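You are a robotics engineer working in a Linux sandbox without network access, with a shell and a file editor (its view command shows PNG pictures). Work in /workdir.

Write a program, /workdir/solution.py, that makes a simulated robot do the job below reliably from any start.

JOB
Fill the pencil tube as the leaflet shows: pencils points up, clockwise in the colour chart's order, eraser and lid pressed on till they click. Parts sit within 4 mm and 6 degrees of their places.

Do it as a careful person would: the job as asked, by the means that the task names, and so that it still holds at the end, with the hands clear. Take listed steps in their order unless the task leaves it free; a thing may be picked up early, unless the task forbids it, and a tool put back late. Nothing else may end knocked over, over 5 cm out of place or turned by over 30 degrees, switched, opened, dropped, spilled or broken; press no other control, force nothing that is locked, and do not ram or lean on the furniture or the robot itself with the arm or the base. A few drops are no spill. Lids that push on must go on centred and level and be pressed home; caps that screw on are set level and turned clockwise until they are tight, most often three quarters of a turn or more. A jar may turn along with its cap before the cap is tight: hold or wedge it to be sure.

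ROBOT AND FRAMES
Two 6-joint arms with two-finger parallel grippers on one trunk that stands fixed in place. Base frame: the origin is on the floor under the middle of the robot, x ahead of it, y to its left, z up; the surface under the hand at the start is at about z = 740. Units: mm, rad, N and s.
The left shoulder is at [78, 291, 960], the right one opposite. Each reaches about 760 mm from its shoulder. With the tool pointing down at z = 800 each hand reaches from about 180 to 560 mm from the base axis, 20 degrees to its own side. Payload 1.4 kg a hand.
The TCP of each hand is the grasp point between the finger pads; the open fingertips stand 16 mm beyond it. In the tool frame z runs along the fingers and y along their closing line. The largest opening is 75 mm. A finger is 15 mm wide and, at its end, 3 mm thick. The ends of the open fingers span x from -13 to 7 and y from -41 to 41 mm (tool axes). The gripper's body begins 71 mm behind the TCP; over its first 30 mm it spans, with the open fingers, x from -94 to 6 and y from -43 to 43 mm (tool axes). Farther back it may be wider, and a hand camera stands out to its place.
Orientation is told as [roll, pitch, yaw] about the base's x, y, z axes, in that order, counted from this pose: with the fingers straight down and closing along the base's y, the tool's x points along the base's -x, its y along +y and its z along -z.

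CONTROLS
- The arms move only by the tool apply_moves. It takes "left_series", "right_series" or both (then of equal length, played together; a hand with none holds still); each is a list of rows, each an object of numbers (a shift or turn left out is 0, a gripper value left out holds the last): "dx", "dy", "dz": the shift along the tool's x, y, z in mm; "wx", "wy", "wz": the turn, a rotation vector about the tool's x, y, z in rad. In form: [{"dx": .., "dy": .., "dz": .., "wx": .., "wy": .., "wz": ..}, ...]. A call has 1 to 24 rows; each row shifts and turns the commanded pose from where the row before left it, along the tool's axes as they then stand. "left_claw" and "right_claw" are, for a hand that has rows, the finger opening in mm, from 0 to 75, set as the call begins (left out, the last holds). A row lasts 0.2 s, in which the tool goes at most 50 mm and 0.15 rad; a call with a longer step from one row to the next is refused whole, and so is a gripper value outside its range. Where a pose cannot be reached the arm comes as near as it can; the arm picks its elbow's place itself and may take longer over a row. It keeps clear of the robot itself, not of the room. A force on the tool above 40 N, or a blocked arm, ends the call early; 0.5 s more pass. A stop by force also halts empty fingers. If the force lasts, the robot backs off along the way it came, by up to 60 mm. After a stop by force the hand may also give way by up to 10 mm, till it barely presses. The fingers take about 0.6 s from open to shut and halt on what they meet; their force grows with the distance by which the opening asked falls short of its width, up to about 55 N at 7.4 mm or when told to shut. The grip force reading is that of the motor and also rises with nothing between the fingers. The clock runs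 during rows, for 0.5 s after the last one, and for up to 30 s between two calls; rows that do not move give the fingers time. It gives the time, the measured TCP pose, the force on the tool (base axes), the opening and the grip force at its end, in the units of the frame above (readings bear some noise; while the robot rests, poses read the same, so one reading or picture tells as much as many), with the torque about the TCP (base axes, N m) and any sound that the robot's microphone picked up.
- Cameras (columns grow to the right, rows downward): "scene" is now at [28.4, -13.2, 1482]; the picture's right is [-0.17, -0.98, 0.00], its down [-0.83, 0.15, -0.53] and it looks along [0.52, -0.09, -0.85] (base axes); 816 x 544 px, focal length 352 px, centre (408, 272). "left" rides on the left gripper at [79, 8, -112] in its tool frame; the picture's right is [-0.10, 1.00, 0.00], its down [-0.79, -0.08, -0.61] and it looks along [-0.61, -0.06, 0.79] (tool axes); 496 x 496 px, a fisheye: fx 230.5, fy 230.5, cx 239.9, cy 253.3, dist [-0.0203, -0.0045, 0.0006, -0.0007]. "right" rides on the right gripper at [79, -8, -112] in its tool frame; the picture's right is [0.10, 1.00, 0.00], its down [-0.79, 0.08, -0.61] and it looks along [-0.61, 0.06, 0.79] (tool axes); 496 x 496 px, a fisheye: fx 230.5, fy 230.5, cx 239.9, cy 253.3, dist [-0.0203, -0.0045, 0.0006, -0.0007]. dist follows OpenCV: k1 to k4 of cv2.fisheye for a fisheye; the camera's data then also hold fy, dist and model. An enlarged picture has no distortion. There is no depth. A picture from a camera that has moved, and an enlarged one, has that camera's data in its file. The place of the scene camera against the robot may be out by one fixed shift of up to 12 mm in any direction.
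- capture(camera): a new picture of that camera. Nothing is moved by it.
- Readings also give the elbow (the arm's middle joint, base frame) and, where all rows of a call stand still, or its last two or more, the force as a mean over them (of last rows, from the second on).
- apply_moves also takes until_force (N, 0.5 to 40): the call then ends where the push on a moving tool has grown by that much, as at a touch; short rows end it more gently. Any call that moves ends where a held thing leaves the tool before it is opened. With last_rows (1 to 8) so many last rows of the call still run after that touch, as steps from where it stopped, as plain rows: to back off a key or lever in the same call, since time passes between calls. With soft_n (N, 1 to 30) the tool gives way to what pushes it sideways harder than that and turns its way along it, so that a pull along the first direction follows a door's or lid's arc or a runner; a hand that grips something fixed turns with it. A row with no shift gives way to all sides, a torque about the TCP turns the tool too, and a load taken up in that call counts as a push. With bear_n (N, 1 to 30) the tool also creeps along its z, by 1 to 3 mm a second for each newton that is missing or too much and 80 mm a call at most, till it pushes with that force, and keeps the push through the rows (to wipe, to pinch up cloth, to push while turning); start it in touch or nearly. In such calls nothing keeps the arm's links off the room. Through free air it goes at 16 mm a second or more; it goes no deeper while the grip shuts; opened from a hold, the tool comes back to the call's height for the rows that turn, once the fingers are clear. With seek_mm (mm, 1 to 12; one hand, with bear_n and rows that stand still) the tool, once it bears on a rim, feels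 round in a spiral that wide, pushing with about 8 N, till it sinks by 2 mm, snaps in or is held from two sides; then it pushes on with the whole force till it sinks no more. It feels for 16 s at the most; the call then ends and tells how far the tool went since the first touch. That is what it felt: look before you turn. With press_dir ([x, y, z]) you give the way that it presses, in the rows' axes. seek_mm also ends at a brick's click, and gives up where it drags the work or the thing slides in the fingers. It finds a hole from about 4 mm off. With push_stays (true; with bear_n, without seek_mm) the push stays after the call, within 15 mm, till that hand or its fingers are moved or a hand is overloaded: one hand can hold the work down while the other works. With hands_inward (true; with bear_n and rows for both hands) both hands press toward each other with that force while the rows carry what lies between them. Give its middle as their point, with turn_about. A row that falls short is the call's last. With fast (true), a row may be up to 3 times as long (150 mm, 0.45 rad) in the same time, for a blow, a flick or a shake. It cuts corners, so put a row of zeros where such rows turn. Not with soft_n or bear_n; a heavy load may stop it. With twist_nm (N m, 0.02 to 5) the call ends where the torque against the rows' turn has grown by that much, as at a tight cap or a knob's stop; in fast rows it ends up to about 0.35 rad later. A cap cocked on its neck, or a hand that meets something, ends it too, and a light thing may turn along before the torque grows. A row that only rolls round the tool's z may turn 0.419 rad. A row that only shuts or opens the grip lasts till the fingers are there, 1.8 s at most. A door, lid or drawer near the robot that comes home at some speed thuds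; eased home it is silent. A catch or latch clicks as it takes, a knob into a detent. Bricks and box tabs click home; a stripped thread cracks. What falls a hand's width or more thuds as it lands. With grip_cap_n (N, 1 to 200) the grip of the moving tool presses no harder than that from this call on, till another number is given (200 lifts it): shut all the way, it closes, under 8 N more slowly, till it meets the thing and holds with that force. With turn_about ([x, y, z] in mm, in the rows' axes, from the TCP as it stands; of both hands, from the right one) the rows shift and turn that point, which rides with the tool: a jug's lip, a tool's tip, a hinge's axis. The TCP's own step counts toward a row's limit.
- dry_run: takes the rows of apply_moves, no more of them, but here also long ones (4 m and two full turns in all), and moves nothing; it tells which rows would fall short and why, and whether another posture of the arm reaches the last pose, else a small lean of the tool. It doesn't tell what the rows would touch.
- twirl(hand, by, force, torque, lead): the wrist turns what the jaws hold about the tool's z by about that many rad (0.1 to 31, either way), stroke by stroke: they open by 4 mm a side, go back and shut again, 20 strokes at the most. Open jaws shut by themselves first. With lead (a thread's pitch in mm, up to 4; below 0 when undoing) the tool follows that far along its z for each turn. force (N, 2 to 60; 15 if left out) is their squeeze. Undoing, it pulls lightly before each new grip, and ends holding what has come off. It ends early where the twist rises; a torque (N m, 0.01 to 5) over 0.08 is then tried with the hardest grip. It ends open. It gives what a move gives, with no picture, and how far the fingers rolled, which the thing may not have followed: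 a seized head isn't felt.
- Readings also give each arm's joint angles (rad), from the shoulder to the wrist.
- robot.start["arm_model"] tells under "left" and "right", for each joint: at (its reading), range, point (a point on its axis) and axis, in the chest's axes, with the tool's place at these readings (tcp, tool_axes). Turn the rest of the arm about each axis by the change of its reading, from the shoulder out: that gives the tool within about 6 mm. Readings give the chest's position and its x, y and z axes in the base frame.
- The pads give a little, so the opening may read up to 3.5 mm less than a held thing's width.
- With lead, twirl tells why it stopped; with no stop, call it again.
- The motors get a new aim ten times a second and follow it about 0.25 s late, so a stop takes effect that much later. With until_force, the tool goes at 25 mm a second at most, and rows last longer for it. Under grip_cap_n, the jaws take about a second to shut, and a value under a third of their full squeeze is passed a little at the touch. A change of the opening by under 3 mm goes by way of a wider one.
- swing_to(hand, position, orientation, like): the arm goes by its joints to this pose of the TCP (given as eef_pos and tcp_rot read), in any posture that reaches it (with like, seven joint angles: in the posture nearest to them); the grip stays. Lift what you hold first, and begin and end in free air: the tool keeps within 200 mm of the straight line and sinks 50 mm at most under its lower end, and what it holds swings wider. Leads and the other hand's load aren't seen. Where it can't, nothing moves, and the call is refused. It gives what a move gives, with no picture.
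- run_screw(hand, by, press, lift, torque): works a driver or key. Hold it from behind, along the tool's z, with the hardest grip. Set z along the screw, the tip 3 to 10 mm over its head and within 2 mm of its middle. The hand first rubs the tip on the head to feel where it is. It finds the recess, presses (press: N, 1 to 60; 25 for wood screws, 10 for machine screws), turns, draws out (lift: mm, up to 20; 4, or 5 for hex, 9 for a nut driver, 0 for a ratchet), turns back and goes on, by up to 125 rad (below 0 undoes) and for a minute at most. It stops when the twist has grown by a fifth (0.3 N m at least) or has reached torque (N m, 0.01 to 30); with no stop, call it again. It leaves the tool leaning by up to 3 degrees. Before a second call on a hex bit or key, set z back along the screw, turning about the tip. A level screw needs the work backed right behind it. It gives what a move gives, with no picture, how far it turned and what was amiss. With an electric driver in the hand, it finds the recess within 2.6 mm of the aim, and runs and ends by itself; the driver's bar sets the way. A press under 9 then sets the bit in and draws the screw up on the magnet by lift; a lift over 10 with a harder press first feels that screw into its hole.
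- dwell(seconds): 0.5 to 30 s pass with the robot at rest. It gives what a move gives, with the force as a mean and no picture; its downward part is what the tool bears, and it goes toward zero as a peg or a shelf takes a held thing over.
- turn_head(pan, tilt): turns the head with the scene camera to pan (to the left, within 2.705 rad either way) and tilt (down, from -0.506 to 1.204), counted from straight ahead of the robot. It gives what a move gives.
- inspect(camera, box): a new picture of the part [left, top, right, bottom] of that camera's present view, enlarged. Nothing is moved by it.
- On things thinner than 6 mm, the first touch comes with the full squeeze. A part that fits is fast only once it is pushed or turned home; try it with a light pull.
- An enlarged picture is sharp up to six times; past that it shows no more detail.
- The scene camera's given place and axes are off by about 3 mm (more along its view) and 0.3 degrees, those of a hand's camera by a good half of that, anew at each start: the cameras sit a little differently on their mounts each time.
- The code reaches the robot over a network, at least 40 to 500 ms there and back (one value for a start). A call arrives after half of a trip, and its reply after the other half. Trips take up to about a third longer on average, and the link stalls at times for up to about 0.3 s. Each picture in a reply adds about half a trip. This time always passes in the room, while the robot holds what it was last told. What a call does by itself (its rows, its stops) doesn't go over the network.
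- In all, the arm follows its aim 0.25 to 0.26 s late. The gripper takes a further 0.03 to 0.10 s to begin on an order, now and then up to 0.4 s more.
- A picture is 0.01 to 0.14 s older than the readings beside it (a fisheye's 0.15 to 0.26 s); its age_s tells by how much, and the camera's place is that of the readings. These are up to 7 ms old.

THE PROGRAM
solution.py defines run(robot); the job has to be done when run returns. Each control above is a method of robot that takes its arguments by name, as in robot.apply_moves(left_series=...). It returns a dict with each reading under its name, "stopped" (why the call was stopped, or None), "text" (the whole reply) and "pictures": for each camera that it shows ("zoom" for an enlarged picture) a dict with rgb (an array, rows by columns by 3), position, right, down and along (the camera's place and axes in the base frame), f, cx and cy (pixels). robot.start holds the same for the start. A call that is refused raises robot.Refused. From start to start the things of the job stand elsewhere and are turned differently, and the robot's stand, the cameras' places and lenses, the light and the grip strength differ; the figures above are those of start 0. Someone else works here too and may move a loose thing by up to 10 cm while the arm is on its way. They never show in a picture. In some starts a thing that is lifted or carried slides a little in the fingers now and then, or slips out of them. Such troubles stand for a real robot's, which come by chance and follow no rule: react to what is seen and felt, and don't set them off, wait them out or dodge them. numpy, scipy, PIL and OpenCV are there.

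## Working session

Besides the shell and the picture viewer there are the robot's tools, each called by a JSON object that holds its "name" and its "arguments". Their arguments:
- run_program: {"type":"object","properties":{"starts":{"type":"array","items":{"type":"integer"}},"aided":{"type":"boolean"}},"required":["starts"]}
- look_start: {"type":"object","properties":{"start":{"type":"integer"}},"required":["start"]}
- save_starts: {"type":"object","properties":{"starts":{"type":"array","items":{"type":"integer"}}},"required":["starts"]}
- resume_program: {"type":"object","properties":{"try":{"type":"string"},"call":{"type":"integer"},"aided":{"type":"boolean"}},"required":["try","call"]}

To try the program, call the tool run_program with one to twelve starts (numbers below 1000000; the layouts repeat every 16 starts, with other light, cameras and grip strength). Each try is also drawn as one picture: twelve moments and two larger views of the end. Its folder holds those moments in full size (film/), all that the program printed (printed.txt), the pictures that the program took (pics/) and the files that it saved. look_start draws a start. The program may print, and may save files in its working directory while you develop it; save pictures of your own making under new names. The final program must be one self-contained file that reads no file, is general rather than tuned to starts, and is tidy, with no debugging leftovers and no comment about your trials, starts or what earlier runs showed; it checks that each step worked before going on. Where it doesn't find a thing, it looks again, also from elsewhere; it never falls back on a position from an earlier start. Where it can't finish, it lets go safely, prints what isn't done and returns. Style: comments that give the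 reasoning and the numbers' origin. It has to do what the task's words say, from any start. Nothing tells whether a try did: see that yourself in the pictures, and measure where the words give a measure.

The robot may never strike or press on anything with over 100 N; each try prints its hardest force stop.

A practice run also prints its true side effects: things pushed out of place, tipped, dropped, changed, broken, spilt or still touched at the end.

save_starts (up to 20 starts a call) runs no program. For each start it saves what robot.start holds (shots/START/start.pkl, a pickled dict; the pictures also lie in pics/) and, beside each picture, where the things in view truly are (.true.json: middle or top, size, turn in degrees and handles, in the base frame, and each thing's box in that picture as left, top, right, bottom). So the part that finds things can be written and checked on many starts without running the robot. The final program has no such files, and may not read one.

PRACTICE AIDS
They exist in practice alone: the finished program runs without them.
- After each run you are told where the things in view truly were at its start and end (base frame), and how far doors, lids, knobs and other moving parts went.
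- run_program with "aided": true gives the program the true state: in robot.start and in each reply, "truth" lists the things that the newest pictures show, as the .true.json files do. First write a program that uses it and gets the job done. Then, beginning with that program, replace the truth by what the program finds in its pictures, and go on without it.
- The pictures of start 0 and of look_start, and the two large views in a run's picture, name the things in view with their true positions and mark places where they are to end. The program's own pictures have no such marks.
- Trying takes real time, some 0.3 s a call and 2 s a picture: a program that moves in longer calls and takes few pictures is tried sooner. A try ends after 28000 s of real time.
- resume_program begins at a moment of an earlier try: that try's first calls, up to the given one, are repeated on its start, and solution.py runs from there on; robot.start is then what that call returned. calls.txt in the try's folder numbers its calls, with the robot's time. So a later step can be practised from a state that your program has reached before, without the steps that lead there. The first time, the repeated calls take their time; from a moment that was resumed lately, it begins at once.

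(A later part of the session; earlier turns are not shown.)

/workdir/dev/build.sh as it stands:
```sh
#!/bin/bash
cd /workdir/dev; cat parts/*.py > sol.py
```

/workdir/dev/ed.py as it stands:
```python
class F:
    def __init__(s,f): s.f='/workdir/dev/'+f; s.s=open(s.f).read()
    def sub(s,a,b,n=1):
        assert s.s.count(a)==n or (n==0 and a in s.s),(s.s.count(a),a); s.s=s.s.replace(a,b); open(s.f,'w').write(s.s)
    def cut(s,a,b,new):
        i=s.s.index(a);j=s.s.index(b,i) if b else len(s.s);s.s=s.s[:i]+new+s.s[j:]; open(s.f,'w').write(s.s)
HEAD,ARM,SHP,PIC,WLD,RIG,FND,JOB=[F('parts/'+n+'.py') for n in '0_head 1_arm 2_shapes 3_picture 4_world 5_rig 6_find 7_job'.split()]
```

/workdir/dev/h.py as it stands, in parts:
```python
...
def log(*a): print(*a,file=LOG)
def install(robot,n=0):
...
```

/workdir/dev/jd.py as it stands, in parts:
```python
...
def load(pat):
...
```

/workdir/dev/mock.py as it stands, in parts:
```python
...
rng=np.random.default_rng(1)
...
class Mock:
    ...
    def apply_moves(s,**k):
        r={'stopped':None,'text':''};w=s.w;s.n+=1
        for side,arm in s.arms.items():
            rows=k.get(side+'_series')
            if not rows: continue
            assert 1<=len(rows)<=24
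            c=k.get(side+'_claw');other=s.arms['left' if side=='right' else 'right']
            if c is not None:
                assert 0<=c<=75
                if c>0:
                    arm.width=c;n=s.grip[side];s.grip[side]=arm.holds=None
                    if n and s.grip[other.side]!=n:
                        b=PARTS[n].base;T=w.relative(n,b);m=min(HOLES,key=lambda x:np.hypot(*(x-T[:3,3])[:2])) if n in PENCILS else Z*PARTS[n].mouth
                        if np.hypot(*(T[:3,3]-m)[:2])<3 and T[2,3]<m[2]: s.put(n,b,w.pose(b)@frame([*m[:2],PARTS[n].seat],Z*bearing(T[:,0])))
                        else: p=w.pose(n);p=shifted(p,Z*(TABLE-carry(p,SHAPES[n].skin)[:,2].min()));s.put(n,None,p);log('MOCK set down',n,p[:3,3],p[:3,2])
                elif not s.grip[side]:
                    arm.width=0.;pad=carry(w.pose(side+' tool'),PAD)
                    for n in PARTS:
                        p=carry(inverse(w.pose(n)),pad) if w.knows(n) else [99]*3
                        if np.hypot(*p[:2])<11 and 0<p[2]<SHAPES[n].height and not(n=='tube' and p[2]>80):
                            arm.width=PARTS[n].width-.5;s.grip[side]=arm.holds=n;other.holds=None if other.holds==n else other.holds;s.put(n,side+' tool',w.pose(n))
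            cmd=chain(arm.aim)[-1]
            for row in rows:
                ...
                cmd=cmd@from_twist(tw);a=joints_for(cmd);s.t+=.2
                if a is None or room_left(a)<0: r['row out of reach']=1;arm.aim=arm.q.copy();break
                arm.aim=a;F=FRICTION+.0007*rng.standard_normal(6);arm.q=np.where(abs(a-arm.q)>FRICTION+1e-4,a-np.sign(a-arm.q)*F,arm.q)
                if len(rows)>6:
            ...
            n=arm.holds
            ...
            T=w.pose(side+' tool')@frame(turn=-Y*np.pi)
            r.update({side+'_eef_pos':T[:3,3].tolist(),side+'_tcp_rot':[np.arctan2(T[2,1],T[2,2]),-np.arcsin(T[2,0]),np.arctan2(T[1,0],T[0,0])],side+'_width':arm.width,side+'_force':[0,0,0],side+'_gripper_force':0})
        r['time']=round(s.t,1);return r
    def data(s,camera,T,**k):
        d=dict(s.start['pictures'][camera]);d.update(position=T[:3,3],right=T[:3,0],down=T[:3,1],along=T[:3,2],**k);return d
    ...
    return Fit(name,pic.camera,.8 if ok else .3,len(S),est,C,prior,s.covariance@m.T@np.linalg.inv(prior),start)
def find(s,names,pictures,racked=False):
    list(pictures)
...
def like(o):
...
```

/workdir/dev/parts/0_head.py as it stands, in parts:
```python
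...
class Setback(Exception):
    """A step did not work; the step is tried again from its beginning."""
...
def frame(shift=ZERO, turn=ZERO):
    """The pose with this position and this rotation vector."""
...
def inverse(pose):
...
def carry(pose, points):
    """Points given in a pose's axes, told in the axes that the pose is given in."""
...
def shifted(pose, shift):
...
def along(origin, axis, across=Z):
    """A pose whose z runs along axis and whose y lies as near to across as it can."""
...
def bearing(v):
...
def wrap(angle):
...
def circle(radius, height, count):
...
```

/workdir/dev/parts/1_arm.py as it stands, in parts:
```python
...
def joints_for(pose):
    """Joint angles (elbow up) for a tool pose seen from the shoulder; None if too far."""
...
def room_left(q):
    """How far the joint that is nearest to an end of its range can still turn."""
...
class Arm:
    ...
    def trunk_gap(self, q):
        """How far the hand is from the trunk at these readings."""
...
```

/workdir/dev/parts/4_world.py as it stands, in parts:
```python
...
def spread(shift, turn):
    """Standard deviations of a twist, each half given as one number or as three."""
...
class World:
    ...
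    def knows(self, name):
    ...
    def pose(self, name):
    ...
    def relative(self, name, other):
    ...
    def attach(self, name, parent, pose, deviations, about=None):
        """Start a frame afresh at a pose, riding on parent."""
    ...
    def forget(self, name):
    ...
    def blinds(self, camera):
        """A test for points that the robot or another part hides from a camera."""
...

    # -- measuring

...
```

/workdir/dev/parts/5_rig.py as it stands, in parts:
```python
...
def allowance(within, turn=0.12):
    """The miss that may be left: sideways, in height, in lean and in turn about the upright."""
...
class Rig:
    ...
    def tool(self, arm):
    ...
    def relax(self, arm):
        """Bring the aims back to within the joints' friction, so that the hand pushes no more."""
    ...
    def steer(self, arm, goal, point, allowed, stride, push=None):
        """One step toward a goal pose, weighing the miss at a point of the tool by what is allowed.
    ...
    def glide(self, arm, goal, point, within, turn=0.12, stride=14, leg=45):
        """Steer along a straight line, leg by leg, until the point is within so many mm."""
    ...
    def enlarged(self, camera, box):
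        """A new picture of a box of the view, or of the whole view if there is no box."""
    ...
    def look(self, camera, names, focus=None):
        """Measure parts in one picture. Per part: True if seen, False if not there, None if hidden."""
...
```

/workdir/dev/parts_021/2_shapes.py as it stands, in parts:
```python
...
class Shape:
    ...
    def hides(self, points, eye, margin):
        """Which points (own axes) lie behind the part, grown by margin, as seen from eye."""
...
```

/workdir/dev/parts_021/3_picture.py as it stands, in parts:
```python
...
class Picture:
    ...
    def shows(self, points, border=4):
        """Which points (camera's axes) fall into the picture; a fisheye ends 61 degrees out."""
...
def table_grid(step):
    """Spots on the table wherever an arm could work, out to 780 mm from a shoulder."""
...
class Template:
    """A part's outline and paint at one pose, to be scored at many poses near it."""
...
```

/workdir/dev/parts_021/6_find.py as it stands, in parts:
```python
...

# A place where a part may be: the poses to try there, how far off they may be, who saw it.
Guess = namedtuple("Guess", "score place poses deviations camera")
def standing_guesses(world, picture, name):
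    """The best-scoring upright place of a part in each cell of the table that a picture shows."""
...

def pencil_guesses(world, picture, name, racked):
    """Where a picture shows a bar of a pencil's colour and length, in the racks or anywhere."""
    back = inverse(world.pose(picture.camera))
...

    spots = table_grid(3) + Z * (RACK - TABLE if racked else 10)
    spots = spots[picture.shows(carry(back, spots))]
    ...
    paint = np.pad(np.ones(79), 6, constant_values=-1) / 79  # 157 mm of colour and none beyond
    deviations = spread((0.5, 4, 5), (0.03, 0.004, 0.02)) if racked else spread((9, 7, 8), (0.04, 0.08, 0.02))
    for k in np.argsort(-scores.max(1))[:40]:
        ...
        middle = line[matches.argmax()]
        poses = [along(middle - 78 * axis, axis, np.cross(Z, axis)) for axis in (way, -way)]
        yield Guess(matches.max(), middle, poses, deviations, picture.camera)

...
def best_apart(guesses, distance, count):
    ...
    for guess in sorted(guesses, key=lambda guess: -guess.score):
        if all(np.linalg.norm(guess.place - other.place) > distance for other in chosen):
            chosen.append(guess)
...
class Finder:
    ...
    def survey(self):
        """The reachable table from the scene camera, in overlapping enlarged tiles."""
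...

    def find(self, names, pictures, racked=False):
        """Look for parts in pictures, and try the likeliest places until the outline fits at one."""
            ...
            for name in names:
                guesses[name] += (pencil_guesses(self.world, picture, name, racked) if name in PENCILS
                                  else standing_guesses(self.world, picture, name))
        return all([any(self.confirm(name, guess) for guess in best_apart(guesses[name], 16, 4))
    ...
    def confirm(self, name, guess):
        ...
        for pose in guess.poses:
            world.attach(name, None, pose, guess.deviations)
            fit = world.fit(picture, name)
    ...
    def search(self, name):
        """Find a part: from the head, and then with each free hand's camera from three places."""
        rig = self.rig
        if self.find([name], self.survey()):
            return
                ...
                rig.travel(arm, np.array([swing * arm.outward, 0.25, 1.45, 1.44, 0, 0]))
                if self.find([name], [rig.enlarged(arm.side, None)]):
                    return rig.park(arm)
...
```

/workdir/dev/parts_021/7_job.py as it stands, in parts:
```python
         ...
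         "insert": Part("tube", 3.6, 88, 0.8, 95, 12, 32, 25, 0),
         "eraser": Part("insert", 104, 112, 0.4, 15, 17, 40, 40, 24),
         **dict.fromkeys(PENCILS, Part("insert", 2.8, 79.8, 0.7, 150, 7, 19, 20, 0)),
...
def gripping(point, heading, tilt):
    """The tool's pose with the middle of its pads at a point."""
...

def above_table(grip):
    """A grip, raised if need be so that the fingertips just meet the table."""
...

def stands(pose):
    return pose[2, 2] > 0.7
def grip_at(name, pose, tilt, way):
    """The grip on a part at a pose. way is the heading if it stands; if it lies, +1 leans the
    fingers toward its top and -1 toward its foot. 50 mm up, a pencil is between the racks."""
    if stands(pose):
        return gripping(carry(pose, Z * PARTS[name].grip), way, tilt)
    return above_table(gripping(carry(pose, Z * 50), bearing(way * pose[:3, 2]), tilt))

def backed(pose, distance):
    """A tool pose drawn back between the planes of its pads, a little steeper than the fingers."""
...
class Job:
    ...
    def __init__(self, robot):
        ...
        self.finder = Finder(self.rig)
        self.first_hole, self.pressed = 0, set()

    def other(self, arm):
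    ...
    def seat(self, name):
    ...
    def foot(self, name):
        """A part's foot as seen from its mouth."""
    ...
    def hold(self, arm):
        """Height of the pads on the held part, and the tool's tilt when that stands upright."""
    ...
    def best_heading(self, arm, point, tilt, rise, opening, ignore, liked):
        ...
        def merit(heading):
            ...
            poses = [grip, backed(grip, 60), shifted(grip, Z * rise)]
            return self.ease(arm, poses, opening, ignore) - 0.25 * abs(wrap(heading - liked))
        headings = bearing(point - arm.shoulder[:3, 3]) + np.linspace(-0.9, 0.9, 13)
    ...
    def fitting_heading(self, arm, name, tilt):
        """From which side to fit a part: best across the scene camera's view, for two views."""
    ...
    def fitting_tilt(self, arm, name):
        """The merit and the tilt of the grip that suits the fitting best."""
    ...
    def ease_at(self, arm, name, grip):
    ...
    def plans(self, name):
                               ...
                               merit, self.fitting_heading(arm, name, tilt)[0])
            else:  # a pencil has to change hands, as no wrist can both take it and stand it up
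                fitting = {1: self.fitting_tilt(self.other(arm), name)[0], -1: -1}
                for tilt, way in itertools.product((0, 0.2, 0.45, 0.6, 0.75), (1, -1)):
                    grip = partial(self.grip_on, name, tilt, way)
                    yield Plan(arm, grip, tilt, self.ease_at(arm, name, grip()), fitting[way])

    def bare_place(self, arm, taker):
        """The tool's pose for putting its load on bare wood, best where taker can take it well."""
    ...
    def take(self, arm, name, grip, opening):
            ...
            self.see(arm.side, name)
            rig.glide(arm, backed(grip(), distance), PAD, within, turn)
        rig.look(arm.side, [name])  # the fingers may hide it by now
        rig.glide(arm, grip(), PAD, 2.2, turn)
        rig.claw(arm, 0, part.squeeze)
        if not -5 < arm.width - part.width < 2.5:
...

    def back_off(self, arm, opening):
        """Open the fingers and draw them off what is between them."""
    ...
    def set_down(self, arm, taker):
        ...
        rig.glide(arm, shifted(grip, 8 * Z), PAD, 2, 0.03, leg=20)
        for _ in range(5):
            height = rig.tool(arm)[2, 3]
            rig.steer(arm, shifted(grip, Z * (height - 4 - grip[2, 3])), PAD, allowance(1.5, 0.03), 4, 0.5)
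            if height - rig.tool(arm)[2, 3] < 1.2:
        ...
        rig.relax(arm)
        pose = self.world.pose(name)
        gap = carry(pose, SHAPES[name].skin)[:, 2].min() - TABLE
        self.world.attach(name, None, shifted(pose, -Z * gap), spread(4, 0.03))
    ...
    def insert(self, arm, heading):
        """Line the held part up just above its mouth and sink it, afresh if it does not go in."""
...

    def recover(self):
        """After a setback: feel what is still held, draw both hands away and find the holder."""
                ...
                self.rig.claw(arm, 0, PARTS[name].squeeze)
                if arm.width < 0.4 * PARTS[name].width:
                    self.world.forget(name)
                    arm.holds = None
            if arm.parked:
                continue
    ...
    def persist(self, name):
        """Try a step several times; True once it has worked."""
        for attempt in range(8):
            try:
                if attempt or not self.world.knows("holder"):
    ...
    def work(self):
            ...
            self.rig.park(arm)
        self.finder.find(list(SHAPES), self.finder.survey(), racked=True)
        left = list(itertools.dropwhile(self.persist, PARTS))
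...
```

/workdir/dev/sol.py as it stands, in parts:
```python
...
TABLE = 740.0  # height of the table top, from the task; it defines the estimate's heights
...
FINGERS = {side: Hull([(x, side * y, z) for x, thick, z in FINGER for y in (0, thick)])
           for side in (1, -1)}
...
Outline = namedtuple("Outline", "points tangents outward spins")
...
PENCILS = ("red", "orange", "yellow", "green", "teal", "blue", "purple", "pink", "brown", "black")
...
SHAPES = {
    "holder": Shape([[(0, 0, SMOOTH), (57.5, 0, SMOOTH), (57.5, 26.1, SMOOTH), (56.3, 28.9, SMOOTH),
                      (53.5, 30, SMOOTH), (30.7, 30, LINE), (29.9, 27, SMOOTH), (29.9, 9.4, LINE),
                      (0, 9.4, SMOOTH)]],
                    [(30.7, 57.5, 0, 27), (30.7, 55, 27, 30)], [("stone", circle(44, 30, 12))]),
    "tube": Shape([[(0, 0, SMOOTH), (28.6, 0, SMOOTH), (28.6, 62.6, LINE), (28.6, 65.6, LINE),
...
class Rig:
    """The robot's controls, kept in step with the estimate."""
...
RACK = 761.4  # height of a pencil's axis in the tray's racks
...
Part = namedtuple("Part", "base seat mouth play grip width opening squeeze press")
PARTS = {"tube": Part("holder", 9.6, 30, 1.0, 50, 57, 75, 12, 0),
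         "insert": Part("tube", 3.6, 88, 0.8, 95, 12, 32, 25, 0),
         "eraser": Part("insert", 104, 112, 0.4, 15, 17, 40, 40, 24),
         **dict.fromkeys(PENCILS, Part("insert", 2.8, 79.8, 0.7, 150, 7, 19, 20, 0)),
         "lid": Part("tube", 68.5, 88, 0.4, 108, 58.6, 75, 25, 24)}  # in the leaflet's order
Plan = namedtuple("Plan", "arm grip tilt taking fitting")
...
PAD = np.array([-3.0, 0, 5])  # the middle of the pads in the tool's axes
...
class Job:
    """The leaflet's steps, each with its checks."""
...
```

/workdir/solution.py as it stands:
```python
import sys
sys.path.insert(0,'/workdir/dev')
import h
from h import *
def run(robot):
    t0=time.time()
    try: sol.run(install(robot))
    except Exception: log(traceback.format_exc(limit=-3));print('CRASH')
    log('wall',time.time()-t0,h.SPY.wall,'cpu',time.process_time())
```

```bash
cd /workdir/dev; cat > /tmp/e2.py <<'EOF'
from ed import *
# ---- finder: fallen round parts
FND.cut('# A place where a part may be','def pencil_guesses','''# A place where a part may be: the poses to try there, how far off they may be (told in the
# axes of place, which is a pose as well), and the camera that saw it.
Guess = namedtuple("Guess", "score place poses deviations camera")


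def lying(middle, axis, length):
    """The pose of a part that lies with its middle at a point; its x is upright."""
    return along(middle - axis * length / 2, axis, np.cross(Z, axis))


def best_shift(picture, pose, shape, shifts, leeway):
    """The score of the best of some shifts of a part from a pose (camera's axes), and its index."""
    twists = np.hstack([shifts, 0 * shifts])
    colour, spots = shape.paints[0]
    likely = np.flatnonzero(picture.like(colour, carry(pose, shifts[:, None] + spots)).mean(1) > 0.15)
    if not len(likely):
        return 0, 0
    eye = inverse(pose)[:3, 3]
    outline = shape.outline(eye)
    keep = ~shape.hides(outline.points, eye, -0.5) & ~outline.spins.any(1)
    scores = Template(picture, pose, Outline(*(a[keep] for a in outline)), shape.paints).scores(twists[likely], leeway)
    return scores.max(), likely[scores.argmax()]


def round_guesses(world, picture, name, fallen):
    """The best-scoring place of a round part in each cell of the table that a picture shows."""
    back, hidden = inverse(world.pose(picture.camera)), world.blinds(picture.camera)
    shape, cell = SHAPES[name], 80
    # The holder stands on the table, which fixes all heights; the rest may be 6 mm up, in a tray.
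    lift = 0 if name == "holder" else 3
    rests = [np.eye(4)]
    if fallen:
        rests += [lying(Z * shape.radius, axis, shape.height) for axis in circle(1, 0, int(shape.height / 3) + 8)]
    lean = 0.02 if fallen else 0.003
    turns = np.radians((0, 12, 24)) if shape.marks else [0]  # the holes repeat every 36 degrees
    for middle in table_grid(cell) + Z * lift:
        if not picture.shows(carry(back, middle), -40):
            continue
        step = max(2.5 * np.linalg.norm(carry(back, middle)) / picture.focal, 2.0)  # 2.5 pixels
        steps = np.arange(-cell / 2, cell / 2 + step, step)
        shifts = np.array(list(itertools.product(steps, steps, [0])))
        trials = [(*best_shift(picture, back @ shifted(rest, middle), shape, shifts @ rest[:3, :3], 1 + fallen), rest)
                  for rest in rests]
        trials = sorted(trials, key=lambda trial: -trial[0])[:5]
        score, place = trials[0][0], middle + shifts[trials[0][1]]
        if score and not hidden(place[None] + Z * shape.height / 2, name)[0]:
            poses = [shifted(rest, middle + shifts[k]) @ frame(turn=Z * turn) for _, k, rest in trials for turn in turns]
            yield Guess(score, frame(place), poses, spread((6, 6, max(lift, 0.3)), (lean, lean, 0.1)), picture.camera)


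''')
FND.sub('''def pencil_guesses(world, picture, name, racked):
    """Where a picture shows a bar of a pencil's colour and length, in the racks or anywhere."""''','''def pencil_guesses(world, picture, name, fallen):
    """Where a picture shows a bar of a pencil's colour and length, in the racks or anywhere."""''')
FND.sub('(RACK - TABLE if racked else 10)','(10 if fallen else RACK - TABLE)')
FND.sub('deviations = spread((0.5, 4, 5), (0.03, 0.004, 0.02)) if racked else spread((9, 7, 8), (0.04, 0.08, 0.02))','deviations = spread((9, 7, 8), (0.04, 0.08, 0.02)) if fallen else spread((0.5, 4, 5), (0.03, 0.004, 0.02))')
FND.sub('''        poses = [along(middle - 78 * axis, axis, np.cross(Z, axis)) for axis in (way, -way)]
        yield Guess(matches.max(), middle, poses, deviations, picture.camera)''','''        poses = [lying(middle, axis, 157) for axis in (way, -way)]
        yield Guess(matches.max(), lying(middle, way, 0), poses, deviations, picture.camera)''')
FND.sub('np.linalg.norm(guess.place - other.place) > distance','np.linalg.norm((guess.place - other.place)[:3, 3]) > distance')
FND.sub('def find(self, names, pictures, racked=False):','def find(self, names, pictures, fallen):')
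FND.sub('''                guesses[name] += (pencil_guesses(self.world, picture, name, racked) if name in PENCILS
                                  else standing_guesses(self.world, picture, name))''','''                guessing = pencil_guesses if name in PENCILS else round_guesses
                guesses[name] += guessing(self.world, picture, name, fallen)''')
FND.sub('world.attach(name, None, pose, guess.deviations)','world.attach(name, None, pose, guess.deviations, guess.place)',2)
FND.sub('''        rig = self.rig
        if self.find([name], self.survey()):''','''        rig, fallen = self.rig, name != "holder"
        if self.find([name], self.survey(), fallen):''')
FND.sub('self.find([name], [rig.enlarged(arm.side, None)])','self.find([name], [rig.enlarged(arm.side, None)], fallen)')
JOB.sub('self.finder.survey(), racked=True)','self.finder.survey(), fallen=False)')

# ---- job
JOB.sub('"eraser": Part("insert", 104, 112, 0.4, 15,','"eraser": Part("insert", 104, 112, 0.4, 17,')
JOB.cut('def above_table(grip):','def stands','''def above_table(grip, gap):
    """A grip, raised if need be so that the fingertips keep a gap from the table."""
    return shifted(grip, Z * max(TABLE + gap - carry(grip, FINGERS[1].skin)[:, 2].min(), 0))


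''')
JOB.sub('''    if stands(pose):
        return gripping(carry(pose, Z * PARTS[name].grip), way, tilt)
    return above_table(gripping(carry(pose, Z * 50), bearing(way * pose[:3, 2]), tilt))''','''    point = carry(pose, Z * (50 if name in PENCILS and not stands(pose) else PARTS[name].grip))
    return above_table(gripping(point, way if stands(pose) else bearing(way * pose[:3, 2]), tilt), -2)''')
JOB.sub('''        self.first_hole, self.pressed = 0, set()''','''        self.first_hole, self.pressed = 0, set()
        self.veer = 0  # turns the liked headings, so that a step that keeps failing goes another way''')
JOB.sub('0.25 * abs(wrap(heading - liked))','0.25 * abs(wrap(heading - liked - self.veer))')
JOB.sub('''            else:  # a pencil has to change hands, as no wrist can both take it and stand it up
                fitting = {1: self.fitting_tilt(self.other(arm), name)[0], -1: -1}
                for tilt, way in itertools.product((0, 0.2, 0.45, 0.6, 0.75), (1, -1)):
                    grip = partial(self.grip_on, name, tilt, way)
                    yield Plan(arm, grip, tilt, self.ease_at(arm, name, grip()), fitting[way])
''','''                continue
            # A pencil has to change hands, as no wrist can both take it and stand it up. A round
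            # part that has fallen over is taken with the fingers leaning back, to be stood up.
            handed = name in PENCILS and self.fitting_tilt(self.other(arm), name)[0]
            tilts = (0, 0.2, 0.45, 0.6, 0.75) if name in PENCILS else (-0.5, -0.35, 0, 0.4, 0.75)
            for tilt, way in itertools.product(tilts, (1, -1)):
                grip, fitting = partial(self.grip_on, name, tilt, way), -1
                if way > 0 and name in PENCILS:
                    fitting = handed
                elif way > 0 > tilt:
                    tilt += np.pi / 2
                    fitting = self.fitting_heading(arm, name, tilt)[0]
                yield Plan(arm, grip, tilt, self.ease_at(arm, name, grip()), fitting)
''')
JOB.cut('    def bare_place(self','    # -- measuring','''    def bare_places(self, arm, taker, tilt, picture):
        """Tool poses at a tilt that put the load on bare wood, with how well taker can take it there."""
        name, world = arm.holds, self.world
        held, back = world.relative(name, arm.side + " tool"), inverse(world.pose("scene"))
        for spot, heading in itertools.product(table_grid(40), np.linspace(-2, 2, 11)):
            grip = gripping(spot, heading, tilt)
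            skin = carry(grip @ held, SHAPES[name].skin)
            grip = above_table(shifted(grip, Z * (TABLE - skin[:, 2].min())), 0)
            around = (skin[::3, None] * [1, 1, 0] + circle(35, TABLE, 6)).reshape(-1, 3)
            if np.percentile(picture.like("wood", carry(back, around)), 2) < 0.25:
                continue
            placing = self.ease_at(arm, name, grip)
            if placing > 0:
                again = ((0.6, bearing(spot - taker.shoulder[:3, 3])) if stands(grip @ held)
                         else (0.6 if name in PENCILS else -0.5, 1))
                taking = self.ease_at(taker, name, grip_at(name, grip @ held, *again))
                yield min(placing, taking) - abs(spot[1]) / 2000 - abs(heading) / 20, grip

    def bare_place(self, arm, taker):
        """The tool's pose for putting its load down: standing if it can be, and else lying."""
        picture, tilt = self.rig.enlarged("scene", None), self.hold(arm)[1]
        for lean in (tilt, tilt - np.sign(tilt) * np.pi / 2)[arm.holds in PENCILS:]:
            if options := list(self.bare_places(arm, taker, lean, picture)):
                return max(options, key=lambda option: option[0])[1]
        raise Setback(f"there is no room to put the {arm.holds} down")

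''')
JOB.sub('''            rig.glide(arm, backed(grip(), distance), PAD, within, turn)
        rig.look(arm.side, [name])  # the fingers may hide it by now
        rig.glide(arm, grip(), PAD, 2.2, turn)
''','''            rig.glide(arm, above_table(backed(grip(), distance), 5), PAD, within, turn)
        rig.look(arm.side, [name])  # the fingers may hide it by now
        rig.glide(arm, above_table(grip(), 5), PAD, 2.2, turn)
        if above_table(grip(), 3)[2, 3] > grip()[2, 3]:
            self.lower(arm, grip())
''')
JOB.sub('''    def back_off(self, arm, opening):''','''    def lower(self, arm, pose):
        """Go down to a pose in short steps, or until the table bears the fingers or their load."""
        rig = self.rig
        for _ in range(5):
            height = rig.tool(arm)[2, 3] - pose[2, 3]
            rig.steer(arm, shifted(pose, Z * max(height - 4, 0)), PAD, allowance(1.5, 0.03), 4, 0.5)
            if not 1 < rig.tool(arm)[2, 3] - pose[2, 3] < height - 1.2:
                break
        rig.relax(arm)

    def back_off(self, arm, opening):''')
JOB.cut('''        for _ in range(5):
            height = rig.tool(arm)[2, 3]
''','''        pose = self.world.pose(name)
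        gap =''','''        self.lower(arm, shifted(grip, -12 * Z))
''')
JOB.sub('''                if arm.width < 0.4 * PARTS[name].width:
                    self.world.forget(name)
                    arm.holds = None
''','''                if arm.width < 0.4 * PARTS[name].width:
                    self.lose(arm)
''')
JOB.sub('''    def recover(self):''','''    def lose(self, arm):
        """The load has slipped out. Over its mouth it may have fallen in, so it is sought there first."""
        name, arm.holds = arm.holds, None
        base = PARTS[name].base
        if self.world.knows(base) and np.hypot(*self.foot(name)[:2]) < 6:
            self.world.attach(name, None, self.world.pose(base) @ frame(self.seat(name)), spread((1, 1, 3), 0.02))
        else:
            self.world.forget(name)

    def recover(self):''')
JOB.sub('''        for attempt in range(8):
            try:''','''        for attempt, self.veer in enumerate((0, 0, 0.6, -0.6, 0, 1.2, -1.2, 0)):
            try:''')
M=F('mock.py')
M.sub('def find(s,names,pictures,racked=False):','def find(s,names,pictures,fallen):')
M.sub("side+'_width':arm.width,","side+'_width':arm.width,side+'_joint angles':[0]*7,")
M.sub('''    def data(s,camera''','''    def swing_to(s,hand,position,orientation,like):
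        arm=s.arms[hand];T=np.eye(4);T[:3,:3]=Rotation.from_euler('xyz',orientation).as_matrix();T[:3,3]=position
        a=joints_for(inverse(arm.shoulder)@T@frame(turn=Y*np.pi));assert abs(a-arm.aim).max()<.05,(a,arm.aim);arm.aim=a;return s.apply_moves()
    def data(s,camera''')
M.sub("if a is None or room_left(a)<0:","if a is None or room_left(a)<0 or arm.trunk_gap(a)<0:")
EOF
PYTHONPATH=. python /tmp/e2.py; ./build.sh; nproc; export OMP_NUM_THREADS=1; time (for s in 0 1 2 3 4 5 6 7 8 9 10 11 12 13 14 15; do echo $s; done | xargs -P 4 -I{} python mock.py {} -p red,black 2>&1 | cut -c1-250)
```

```text
2
304 The pencil tube is filled and closed.
start 1 calls 304 t 95 missing [] gaps []
306 The pencil tube is filled and closed.
start 0 calls 306 t 95 missing [] gaps []
300 The pencil tube is filled and closed.
start 3 calls 300 t 98 missing [] gaps [(26, 7)]
314 The pencil tube is filled and closed.
start 2 calls 314 t 109 missing [] gaps []
296 The pencil tube is filled and closed.
start 7 calls 296 t 77 missing [] gaps []
308 The pencil tube is filled and closed.
start 6 calls 308 t 91 missing [] gaps []
303 The pencil tube is filled and closed.
start 4 calls 303 t 99 missing [] gaps []
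305 The pencil tube is filled and closed.
start 5 calls 305 t 100 missing [] gaps [(28, 4)]
299 The pencil tube is filled and closed.
start 8 calls 299 t 101 missing [] gaps []
300 The pencil tube is filled and closed.
start 10 calls 300 t 101 missing [] gaps []
314 The pencil tube is filled and closed.
start 11 calls 314 t 101 missing [] gaps []
297 The pencil tube is filled and closed.
start 13 calls 297 t 92 missing [] gaps []
302 The pencil tube is filled and closed.
start 14 calls 302 t 113 missing [] gaps []
303 The pencil tube is filled and closed.
start 12 calls 303 t 130 missing [] gaps []
Traceback (most recent call last):
  File "/workdir/dev/sol.py", line 1510, in lower
    rig.steer(arm, shifted(pose, Z * max(height - 4, 0)), PAD, allowance(1.5, 0.03), 4, 0.5)
    ~~~~~~~~~^^^^^^^^^^^^^^^^^^^^^^^^^^^^^^^^^^^^^^^^^^^^^^^^^^^^^^^^^^^^^^^^^^^^^^^^^^^^^^^
  File "/workdir/dev/h.py", line 27, in <lambda>
    o=getattr(cls,name);setattr(cls,name,lambda s,*a,**k:f(o,s,*a,**k))
                                                         ~^^^^^^^^^^^^
  File "/workdir/dev/h.py", line 61, in steer
    log(f'{spy.n}  s{arm.side[0]} {allowed[0]} {f(m[:3])} > {f(m2[:3])} r {f(m2[3:]*1e3,0)}',*([f"F {f(arm.force,0)} push {push:.0f} z {s.world.relative(arm.holds,PARTS[arm.holds].base)[2,3]:.1f}"] if push is not None else []),extra())
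                                                                                                                                                                   ~~~~~^^^^^^^^^^^
KeyError: None

start 9 calls 211 t 235 missing [] gaps []
303 The pencil tube is filled and closed.
start 15 calls 303 t 60 missing [] gaps []
real	7m45.499s
user	12m7.915s
sys	0m6.107s
```

```bash
cd /workdir/dev; python - <<'EOF'
from ed import *
H=F('h.py')
H.sub('''z {s.world.relative(arm.holds,PARTS[arm.holds].base)[2,3]:.1f}"]''','''z {(s.world.relative(arm.holds,PARTS[arm.holds].base) if arm.holds else s.tool(arm))[2,3]:.1f}"]''')
EOF
cat > droptest.py <<'EOF'
import sys
sys.path.insert(0,'/workdir/dev')
import h
from h import *
def run(robot,which=('tube','insert','eraser','lid'),pencils=()):
    t0=time.time();todo=set(which);spy=install(robot);rng=np.random.default_rng(int(robot.start['left_eef_pos'][0]*10))
    o=Job.persist;Job.persist=lambda s,k:o(s,k) if k in pencils or k not in PENCILS else True
    play=Rig.play
    def p(s,arm,aims,*a,**k):
        if arm.holds in todo and len(aims)>5:
            todo.discard(arm.holds);n=int(rng.integers(1,max(2,len(aims)*.5)));log('DROP',arm.holds,n,len(aims))
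            play(s,arm,aims[:n],0);play(s,arm,aims[n:n+3],2,**{arm.side+'_claw':75});log('dropped at',s.tool(arm)[:3,3]);play(s,arm,aims[n+3:n+6],2)
            return 'test drop'
        return play(s,arm,aims,*a,**k)
    Rig.play=p
    try: sol.run(spy)
    except Exception: log(traceback.format_exc(limit=-3));print('CRASH')
    log('wall',time.time()-t0,h.SPY.wall,'cpu',time.process_time())
EOF
cp droptest.py ../solution.py; export OMP_NUM_THREADS=1; (python mock.py 9 -p red | cut -c1-250) & (python mock.py 0 -p red -e "drop('tube',[400,-300],.5),drop('insert',[420,250],3),drop('eraser',[400,-300],1.5),drop('lid',[400,-300],-2.5)"| cut -c1-250); wait; grep -h "MOCK\|PRINT\|== set" ../mock/0/log.txt ../mock/9/log.txt | cut -c1-150
```

```text
309 The pencil tube is filled and closed.
start 9 calls 309 t 109 missing [] gaps []
48 tube: the right arm was stopped: left the tool
150 insert: the right arm was stopped: left the tool
300 eraser: the right arm was stopped: left the tool
431 lid: the right arm was stopped: left the tool
496 The pencil tube is filled and closed.
start 0 calls 496 t 332 missing [] gaps [(290, -1)]
MOCK dropped tube
48 PRINT tube: the right arm was stopped: left the tool
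76 == set_down
MOCK set down tube [ 374.1 -234.5  768.6] [ 0.3 -0.9 -0. ]
MOCK dropped insert
150 PRINT insert: the right arm was stopped: left the tool
178 == set_down
MOCK set down insert [436.4 276.8 764.8] [-0.9 -0.4  0. ]
210 == set_down
MOCK set down insert [389.1 280.4 740.2] [ 0. -0.  1.]
MOCK dropped eraser
300 PRINT eraser: the right arm was stopped: left the tool
MOCK dropped lid
431 PRINT lid: the right arm was stopped: left the tool
496 PRINT The pencil tube is filled and closed.
119 == set_down
MOCK set down eraser [389.2  -1.4 740.1] [ 0. -0.  1.]
179 == set_down
MOCK set down red [338.3   1.5 744.4] [ 1. -0. -0.]
309 PRINT The pencil tube is filled and closed.
```

{"name": "run_program", "arguments": {"starts": [0,1,15,4], "aided": true}}

```text
start 0: the program ran to its end; ended at 486 s after 167 calls; force stops 0; side effects: none; picture: runs/022_start0/film.png
truly, at the start (base frame, mm): round stone holder middle [500.0, -155.0, 755.0], turned -93.0 degrees; short card tube middle [336.0, -186.0, 784.0], turned -6.0 degrees; ten-hole insert middle [665.0, -321.0, 796.0], turned 175.0 degrees; red drawing pencil middle [519.0, 103.0, 761.0], turned -89.0 degrees; orange drawing pencil middle [521.0, 7.0, 761.0], turned -89.0 degrees; yellow drawing pencil middle [519.0, 175.0, 761.0], turned -89.0 degrees; green drawing pencil middle [520.0, 55.0, 761.0], turned -89.0 degrees; teal drawing pencil middle [521.0, -41.0, 761.0], turned -89.0 degrees; blue drawing pencil middle [519.0, 127.0, 761.0], turned -89.0 degrees; purple drawing pencil middle [520.0, 31.0, 761.0], turned -89.0 degrees; pink drawing pencil middle [519.0, 151.0, 761.0], turned -89.0 degrees; brown drawing pencil middle [521.0, -17.0, 761.0], turned -89.0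 degrees; black drawing pencil middle [520.0, 79.0, 761.0], turned -89.0 degrees; round cap eraser middle [642.0, -141.0, 752.0], turned 79.0 degrees; tall clear lid middle [569.0, -530.0, 801.0], turned -104.0 degrees; pencil tray middle [520.0, 67.0, 750.0], turned -89.0 degrees
truly, at the end (base frame, mm): round stone holder middle [500.0, -155.0, 755.0], turned -93.0 degrees; short card tube middle [500.0, -156.0, 794.0], turned -1.0 degrees; ten-hole insert middle [592.0, -148.0, 765.0], turned 180.0 degrees; red drawing pencil middle [519.0, 103.0, 761.0], turned -89.0 degrees; orange drawing pencil middle [521.0, 7.0, 761.0], turned -89.0 degrees; yellow drawing pencil middle [519.0, 175.0, 761.0], turned -89.0 degrees; green drawing pencil middle [520.0, 55.0, 761.0], turned -89.0 degrees; teal drawing pencil middle [521.0, -41.0, 761.0], turned -89.0 degrees; blue drawing pencil middle [519.0, 127.0, 761.0], turned -89.0 degrees; purple drawing pencil middle [520.0, 31.0, 761.0], turned -89.0 degrees; pink drawing pencil middle [519.0, 151.0, 761.0], turned -89.0 degrees; brown drawing pencil middle [521.0, -17.0, 761.0], turned -89.0 degrees; black drawing pencil middle [520.0, 79.0, 761.0], turned -89.0 degrees; round cap eraser middle [642.0, -141.0, 752.0], turned 79.0 degrees; tall clear lid middle [569.0, -530.0, 801.0], turned -104.0 degrees; teal t-shirt middle [524.0, -720.0, 775.0]
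33 tube: the right camera does not show the tube where it was
56 tube: the right arm was stopped: test drop
138 insert: the right arm was stopped: test drop
154 insert: no hand reaches the insert
156 insert: no hand reaches the insert
158 insert: no hand reaches the insert
160 insert: no hand reaches the insert
162 insert: no hand reaches the insert
164 insert: no hand reaches the insert
166 insert: no hand reaches the insert
167 Not fitted: insert, eraser, red, orange, yellow, green, teal, blue, purple, pink, brown, black, lid

start 1: the program ran to its end; ended at 753 s after 233 calls; force stops 0; side effects: pt insert is still touched; picture: runs/022_start1/film.png
truly, at the start (base frame, mm): round stone holder middle [533.0, -146.0, 755.0], turned -92.0 degrees; short card tube middle [654.0, -231.0, 784.0], turned -140.0 degrees; ten-hole insert middle [370.0, -213.0, 796.0], turned 157.0 degrees; red drawing pencil middle [520.0, 101.0, 761.0], turned -90.0 degrees; orange drawing pencil middle [520.0, 5.0, 761.0], turned -90.0 degrees; yellow drawing pencil middle [520.0, 173.0, 761.0], turned -90.0 degrees; green drawing pencil middle [520.0, 53.0, 761.0], turned -90.0 degrees; teal drawing pencil middle [520.0, -43.0, 761.0], turned -90.0 degrees; blue drawing pencil middle [520.0, 125.0, 761.0], turned -90.0 degrees; purple drawing pencil middle [520.0, 29.0, 761.0], turned -90.0 degrees; pink drawing pencil middle [520.0, 149.0, 761.0], turned -90.0 degrees; brown drawing pencil middle [520.0, -19.0, 761.0], turned -90.0 degrees; black drawing pencil middle [520.0, 77.0, 761.0], turned -90.0 degrees; round cap eraser middle [615.0, -499.0, 752.0], turned -48.0 degrees; tall clear lid middle [660.0, -364.0, 801.0], turned -88.0 degrees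; tube tray middle [515.0, -340.0, 747.0], turned -90.0 degrees
truly, at the end (base frame, mm): round stone holder middle [533.0, -146.0, 755.0], turned -92.0 degrees; short card tube middle [533.0, -145.0, 794.0], turned -79.0 degrees; ten-hole insert middle [277.0, -578.0, 1087.0], turned 5.0 degrees; red drawing pencil middle [520.0, 101.0, 761.0], turned -90.0 degrees; orange drawing pencil middle [520.0, 5.0, 761.0], turned -90.0 degrees; yellow drawing pencil middle [520.0, 173.0, 761.0], turned -90.0 degrees; green drawing pencil middle [520.0, 53.0, 761.0], turned -90.0 degrees; teal drawing pencil middle [520.0, -43.0, 761.0], turned -90.0 degrees; blue drawing pencil middle [520.0, 125.0, 761.0], turned -90.0 degrees; purple drawing pencil middle [520.0, 29.0, 761.0], turned -90.0 degrees; pink drawing pencil middle [520.0, 149.0, 761.0], turned -90.0 degrees; brown drawing pencil middle [520.0, -19.0, 761.0], turned -90.0 degrees; black drawing pencil middle [520.0, 77.0, 761.0], turned -90.0 degrees; round cap eraser middle [615.0, -499.0, 752.0], turned -48.0 degrees; tall clear lid middle [660.0, -364.0, 801.0], turned -88.0 degrees; teal t-shirt middle [524.0, -720.0, 775.0]
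42 tube: the right arm was stopped: test drop
109 insert: the right arm was stopped: test drop
139 insert: the right hand was held up
167 insert: the right hand was held up
186 insert: the right hand was held up
209 insert: the insert is not seen in the hand
213 insert: the insert is not seen in the hand
217 insert: the insert is not seen in the hand
221 insert: the insert is not seen in the hand
233 Not fitted: insert, eraser, red, orange, yellow, green, teal, blue, purple, pink, brown, black, lid

start 15: the program ran to its end; ended at 494 s after 160 calls; force stops 0; side effects: pt insert on the floor; picture: runs/022_start15/film.png
truly, at the start (base frame, mm): round stone holder middle [505.0, -148.0, 755.0], turned -90.0 degrees; short card tube middle [315.0, -288.0, 784.0], turned -63.0 degrees; ten-hole insert middle [507.0, -340.0, 802.0], turned -171.0 degrees; red drawing pencil middle [544.0, 100.0, 761.0], turned -95.0 degrees; orange drawing pencil middle [536.0, 4.0, 761.0], turned -95.0 degrees; yellow drawing pencil middle [551.0, 172.0, 761.0], turned -95.0 degrees; green drawing pencil middle [540.0, 52.0, 761.0], turned -95.0 degrees; teal drawing pencil middle [531.0, -43.0, 761.0], turned -95.0 degrees; blue drawing pencil middle [546.0, 124.0, 761.0], turned -95.0 degrees; purple drawing pencil middle [538.0, 28.0, 761.0], turned -95.0 degrees; pink drawing pencil middle [548.0, 148.0, 761.0], turned -95.0 degrees; brown drawing pencil middle [533.0, -20.0, 761.0], turned -95.0 degrees; black drawing pencil middle [542.0, 76.0, 761.0], turned -95.0 degrees; round cap eraser middle [411.0, -411.0, 752.0], turned -47.0 degrees; tall clear lid middle [645.0, -267.0, 801.0], turned 102.0 degrees; tube tray middle [515.0, -340.0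, 747.0], turned -90.0 degrees
truly, at the end (base frame, mm): round stone holder middle [505.0, -148.0, 755.0], turned -90.0 degrees; short card tube middle [505.0, -148.0, 794.0], turned -66.0 degrees; ten-hole insert middle [329.0, -255.0, 25.0], turned -114.0 degrees; red drawing pencil middle [544.0, 100.0, 761.0], turned -95.0 degrees; orange drawing pencil middle [536.0, 4.0, 761.0], turned -95.0 degrees; yellow drawing pencil middle [551.0, 172.0, 761.0], turned -95.0 degrees; green drawing pencil middle [540.0, 52.0, 761.0], turned -95.0 degrees; teal drawing pencil middle [531.0, -43.0, 761.0], turned -95.0 degrees; blue drawing pencil middle [546.0, 124.0, 761.0], turned -95.0 degrees; purple drawing pencil middle [538.0, 28.0, 761.0], turned -95.0 degrees; pink drawing pencil middle [548.0, 148.0, 761.0], turned -95.0 degrees; brown drawing pencil middle [533.0, -20.0, 761.0], turned -95.0 degrees; black drawing pencil middle [542.0, 76.0, 761.0], turned -95.0 degrees; round cap eraser middle [411.0, -411.0, 752.0], turned -47.0 degrees; tall clear lid middle [645.0, -267.0, 801.0], turned 102.0 degrees; teal t-shirt middle [524.0, -720.0, 775.0]
41 tube: the left arm was stopped: test drop
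112 insert: the fingers shut to 26 mm on the insert
133 insert: the right arm was stopped: test drop
149 insert: no hand reaches the insert
151 insert: no hand reaches the insert
153 insert: no hand reaches the insert
155 insert: no hand reaches the insert
157 insert: no hand reaches the insert
159 insert: no hand reaches the insert
160 Not fitted: insert, eraser, red, orange, yellow, green, teal, blue, purple, pink, brown, black, lid

start 4: the program ran to its end; ended at 1291 s after 224 calls; force stops 0; side effects: none; picture: runs/022_start4/film.png
truly, at the start (base frame, mm): round stone holder middle [515.0, -50.0, 755.0], turned -90.0 degrees; short card tube middle [551.0, -214.0, 790.0], turned 44.0 degrees; ten-hole insert middle [484.0, -303.0, 802.0], turned -153.0 degrees; red drawing pencil middle [526.0, 197.0, 761.0], turned -94.0 degrees; orange drawing pencil middle [519.0, 101.0, 761.0], turned -94.0 degrees; yellow drawing pencil middle [531.0, 268.0, 761.0], turned -94.0 degrees; green drawing pencil middle [523.0, 149.0, 761.0], turned -94.0 degrees; teal drawing pencil middle [516.0, 53.0, 761.0], turned -94.0 degrees; blue drawing pencil middle [528.0, 220.0, 761.0], turned -94.0 degrees; purple drawing pencil middle [521.0, 125.0, 761.0], turned -94.0 degrees; pink drawing pencil middle [529.0, 244.0, 761.0], turned -94.0 degrees; brown drawing pencil middle [518.0, 77.0, 761.0], turned -94.0 degrees; black drawing pencil middle [524.0, 173.0, 761.0], turned -94.0 degrees; round cap eraser middle [419.0, -77.0, 752.0], turned 163.0 degrees; tall clear lid middle [652.0, -217.0, 801.0], turned -168.0 degrees; pencil tray middle [524.0, 161.0, 750.0], turned -94.0 degrees
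truly, at the end (base frame, mm): round stone holder middle [515.0, -50.0, 755.0], turned -90.0 degrees; short card tube middle [514.0, -50.0, 794.0], turned 118.0 degrees; ten-hole insert middle [220.0, -326.0, 765.0], turned -115.0 degrees; red drawing pencil middle [526.0, 197.0, 761.0], turned -94.0 degrees; orange drawing pencil middle [519.0, 101.0, 761.0], turned -94.0 degrees; yellow drawing pencil middle [531.0, 268.0, 761.0], turned -94.0 degrees; green drawing pencil middle [523.0, 149.0, 761.0], turned -94.0 degrees; teal drawing pencil middle [516.0, 53.0, 761.0], turned -94.0 degrees; blue drawing pencil middle [528.0, 220.0, 761.0], turned -94.0 degrees; purple drawing pencil middle [521.0, 125.0, 761.0], turned -94.0 degrees; pink drawing pencil middle [529.0, 244.0, 761.0], turned -94.0 degrees; brown drawing pencil middle [518.0, 77.0, 761.0], turned -94.0 degrees; black drawing pencil middle [524.0, 173.0, 761.0], turned -94.0 degrees; round cap eraser middle [419.0, -77.0, 752.0], turned 163.0 degrees; tall clear lid middle [652.0, -217.0, 801.0], turned -168.0 degrees; teal t-shirt middle [524.0, -620.0, 775.0]
41 tube: the right arm was stopped: test drop
109 insert: the right arm was stopped: test drop
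133 insert: the right camera does not show the insert where it was
156 insert: the right hand was held up
180 insert: the right hand was held up
203 insert: the right hand was held up
219 insert: no hand reaches the insert
221 insert: no hand reaches the insert
223 insert: no hand reaches the insert
224 Not fitted: insert, eraser, red, orange, yellow, green, teal, blue, purple, pink, brown, black, lid
```

```bash
cd /workdir/runs; seg(){ awk -v a=$2 -v b=$3 '$1+0>=a && $1+0<=b' $1/log.txt | cut -c1-170; }; for s in 0 1 15 4; do echo "#### $s"; grep -h "DROP\|dropped\|CONFIRM\|PRINT\|== set\|HEARD" 022_start$s/log.txt | tail -n +16 | cut -c1-110 | head -24; done; seg 022_start0 20 40
```

```text
#### 0
33 PRINT tube: the right camera does not show the tube where it was
DROP tube 1 7
dropped at [ 451.9 -163.1  886. ]
56 PRINT tube: the right arm was stopped: test drop
73 CONFIRM tube True g0.95 [ 358.1 -181.2  741.7]
DROP insert 4 11
137 HEARD thud apply_moves
dropped at [ 504.4 -177.8 1016.9]
138 PRINT insert: the right arm was stopped: test drop
154 CONFIRM insert True g0.94 [ 805.1 -152.8  768.3]
154 PRINT insert: no hand reaches the insert
156 PRINT insert: no hand reaches the insert
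158 PRINT insert: no hand reaches the insert
160 PRINT insert: no hand reaches the insert
162 PRINT insert: no hand reaches the insert
164 PRINT insert: no hand reaches the insert
166 PRINT insert: no hand reaches the insert
167 PRINT Not fitted: insert, eraser, red, orange, yellow, green, teal, blue, purple, pink, brown, black, lid
#### 1
DROP tube 2 11
dropped at [ 600.1 -189.3  887.8]
42 PRINT tube: the right arm was stopped: test drop
58 CONFIRM tube True g0.97 [ 658.1 -226.3  742.3]
DROP insert 3 10
dropped at [ 471.8 -173.1  978.5]
109 PRINT insert: the right arm was stopped: test drop
126 CONFIRM insert True g0.90 [ 387.4 -211.1  766.4]
139 PRINT insert: the right hand was held up
156 CONFIRM insert True g0.90 [ 396.5 -198.7  766.1]
167 PRINT insert: the right hand was held up
186 PRINT insert: the right hand was held up
205 == set_down
209 PRINT insert: the insert is not seen in the hand
211 == set_down
213 PRINT insert: the insert is not seen in the hand
215 == set_down
217 PRINT insert: the insert is not seen in the hand
219 == set_down
221 PRINT insert: the insert is not seen in the hand
223 == set_down
227 == set_down
231 == set_down
233 PRINT Not fitted: insert, eraser, red, orange, yellow, green, teal, blue, purple, pink, brown, black, lid
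#### 15
DROP tube 4 10
dropped at [ 501.3 -146.8  925.7]
41 PRINT tube: the left arm was stopped: test drop
58 CONFIRM tube True g0.97 [ 409.  -185.4  741.5]
112 PRINT insert: the fingers shut to 26 mm on the insert
DROP insert 4 11
dropped at [ 485.3 -209.4  977.3]
133 HEARD thud, thud apply_moves
133 PRINT insert: the right arm was stopped: test drop
149 CONFIRM insert True g0.86 [ 773.7 -210.8  771.1]
149 PRINT insert: no hand reaches the insert
151 PRINT insert: no hand reaches the insert
153 PRINT insert: no hand reaches the insert
155 PRINT insert: no hand reaches the insert
157 PRINT insert: no hand reaches the insert
159 PRINT insert: no hand reaches the insert
160 PRINT Not fitted: insert, eraser, red, orange, yellow, green, teal, blue, purple, pink, brown, black, lid
#### 4
DROP tube 1 8
dropped at [509.2 -82.3 890.1]
41 PRINT tube: the right arm was stopped: test drop
58 CONFIRM tube True g0.97 [ 547.1 -172.1  744.6]
DROP insert 2 11
dropped at [ 507.5 -178.9  942.7]
109 PRINT insert: the right arm was stopped: test drop
124 CONFIRM insert True g0.91 [ 325.2 -376.7  762.6]
133 PRINT insert: the right camera does not show the insert where it was
148 CONFIRM insert True g0.89 [ 319.3 -370.2  763.6]
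156 PRINT insert: the right hand was held up
172 CONFIRM insert True g0.89 [ 310.  -366.4  763.8]
180 PRINT insert: the right hand was held up
195 CONFIRM insert True g0.91 [ 282.2 -352.2  763.8]
203 PRINT insert: the right hand was held up
219 CONFIRM insert True g0.90 [ 779.  -261.9  769.1]
219 PRINT insert: no hand reaches the insert
221 PRINT insert: no hand reaches the insert
223 PRINT insert: no hand reaches the insert
224 PRINT Not fitted: insert, eraser, red, orange, yellow, green, teal, blue, purple, pink, brown, black, lid
20 CONFIRM teal True g0.88 [432.8 -40.1 761.5]
21 CONFIRM blue True g0.93 [429.9 128.6 761.4]
22 CONFIRM purple True g0.82 [431.6  32.3 761.5]
23 CONFIRM pink True g0.64 [429.5 152.7 761.4]
24 CONFIRM brown True g0.85 [432.4 -16.2 761.5]
25 CONFIRM black True g0.73 [430.9  79.9 761.5]
25 == fit tube
26 LOOK scene f2107 tube:q0.94/160 d0.3  T[ 1  0 -1]
26 == take tube 75
27 TRAVEL right t=58.0 to [ 304.1 -220.1  895.6] room 0.59 w75.2 
28 LOOK right f386 tube:q0.78/156 d18.1  T[ 1  0 -1]
29  sr 6.0 7.0 11.2 -18.9 > 1.2 3.2 3.8 r 7 -9 9 
30  sr 6.0 8.1 14.4 -15.1 > -0.3 -0.4 0.7 r -2 3 -6 
31 LOOK right f673 tube:q0.64/162 d2.4  T[ 1  0 -1]
32  sr 2.5 6.4 7.3 -34.8 > 1.0 1.6 -0.7 r 1 -2 -5 
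33 LOOK right f636 tube:q0.47/156 d2.0  T[ 1  0 -1]
33 PRINT tube: the right camera does not show the tube where it was
33 == recover
35 CLAW right (75,) w75.2 grip 0.0 F[0.2 0.6 0.9] 
36  sr 8.0 -5.7 -6.4 23.2 > 0.9 -0.7 -1.4 r -2 5 0 
37  sr 8.0 -4.8 -7.1 21.8 > 0.6 -0.6 -0.1 r 6 -3 -3 
38 TRAVEL right t=75.5 to [ 244.7 -540.4 1050.6] room 0.74 w75.2 
40 LOOK scene f2114 holder:q0.84/146 d0.4  T[0 0 0]
40 == fit tube
```

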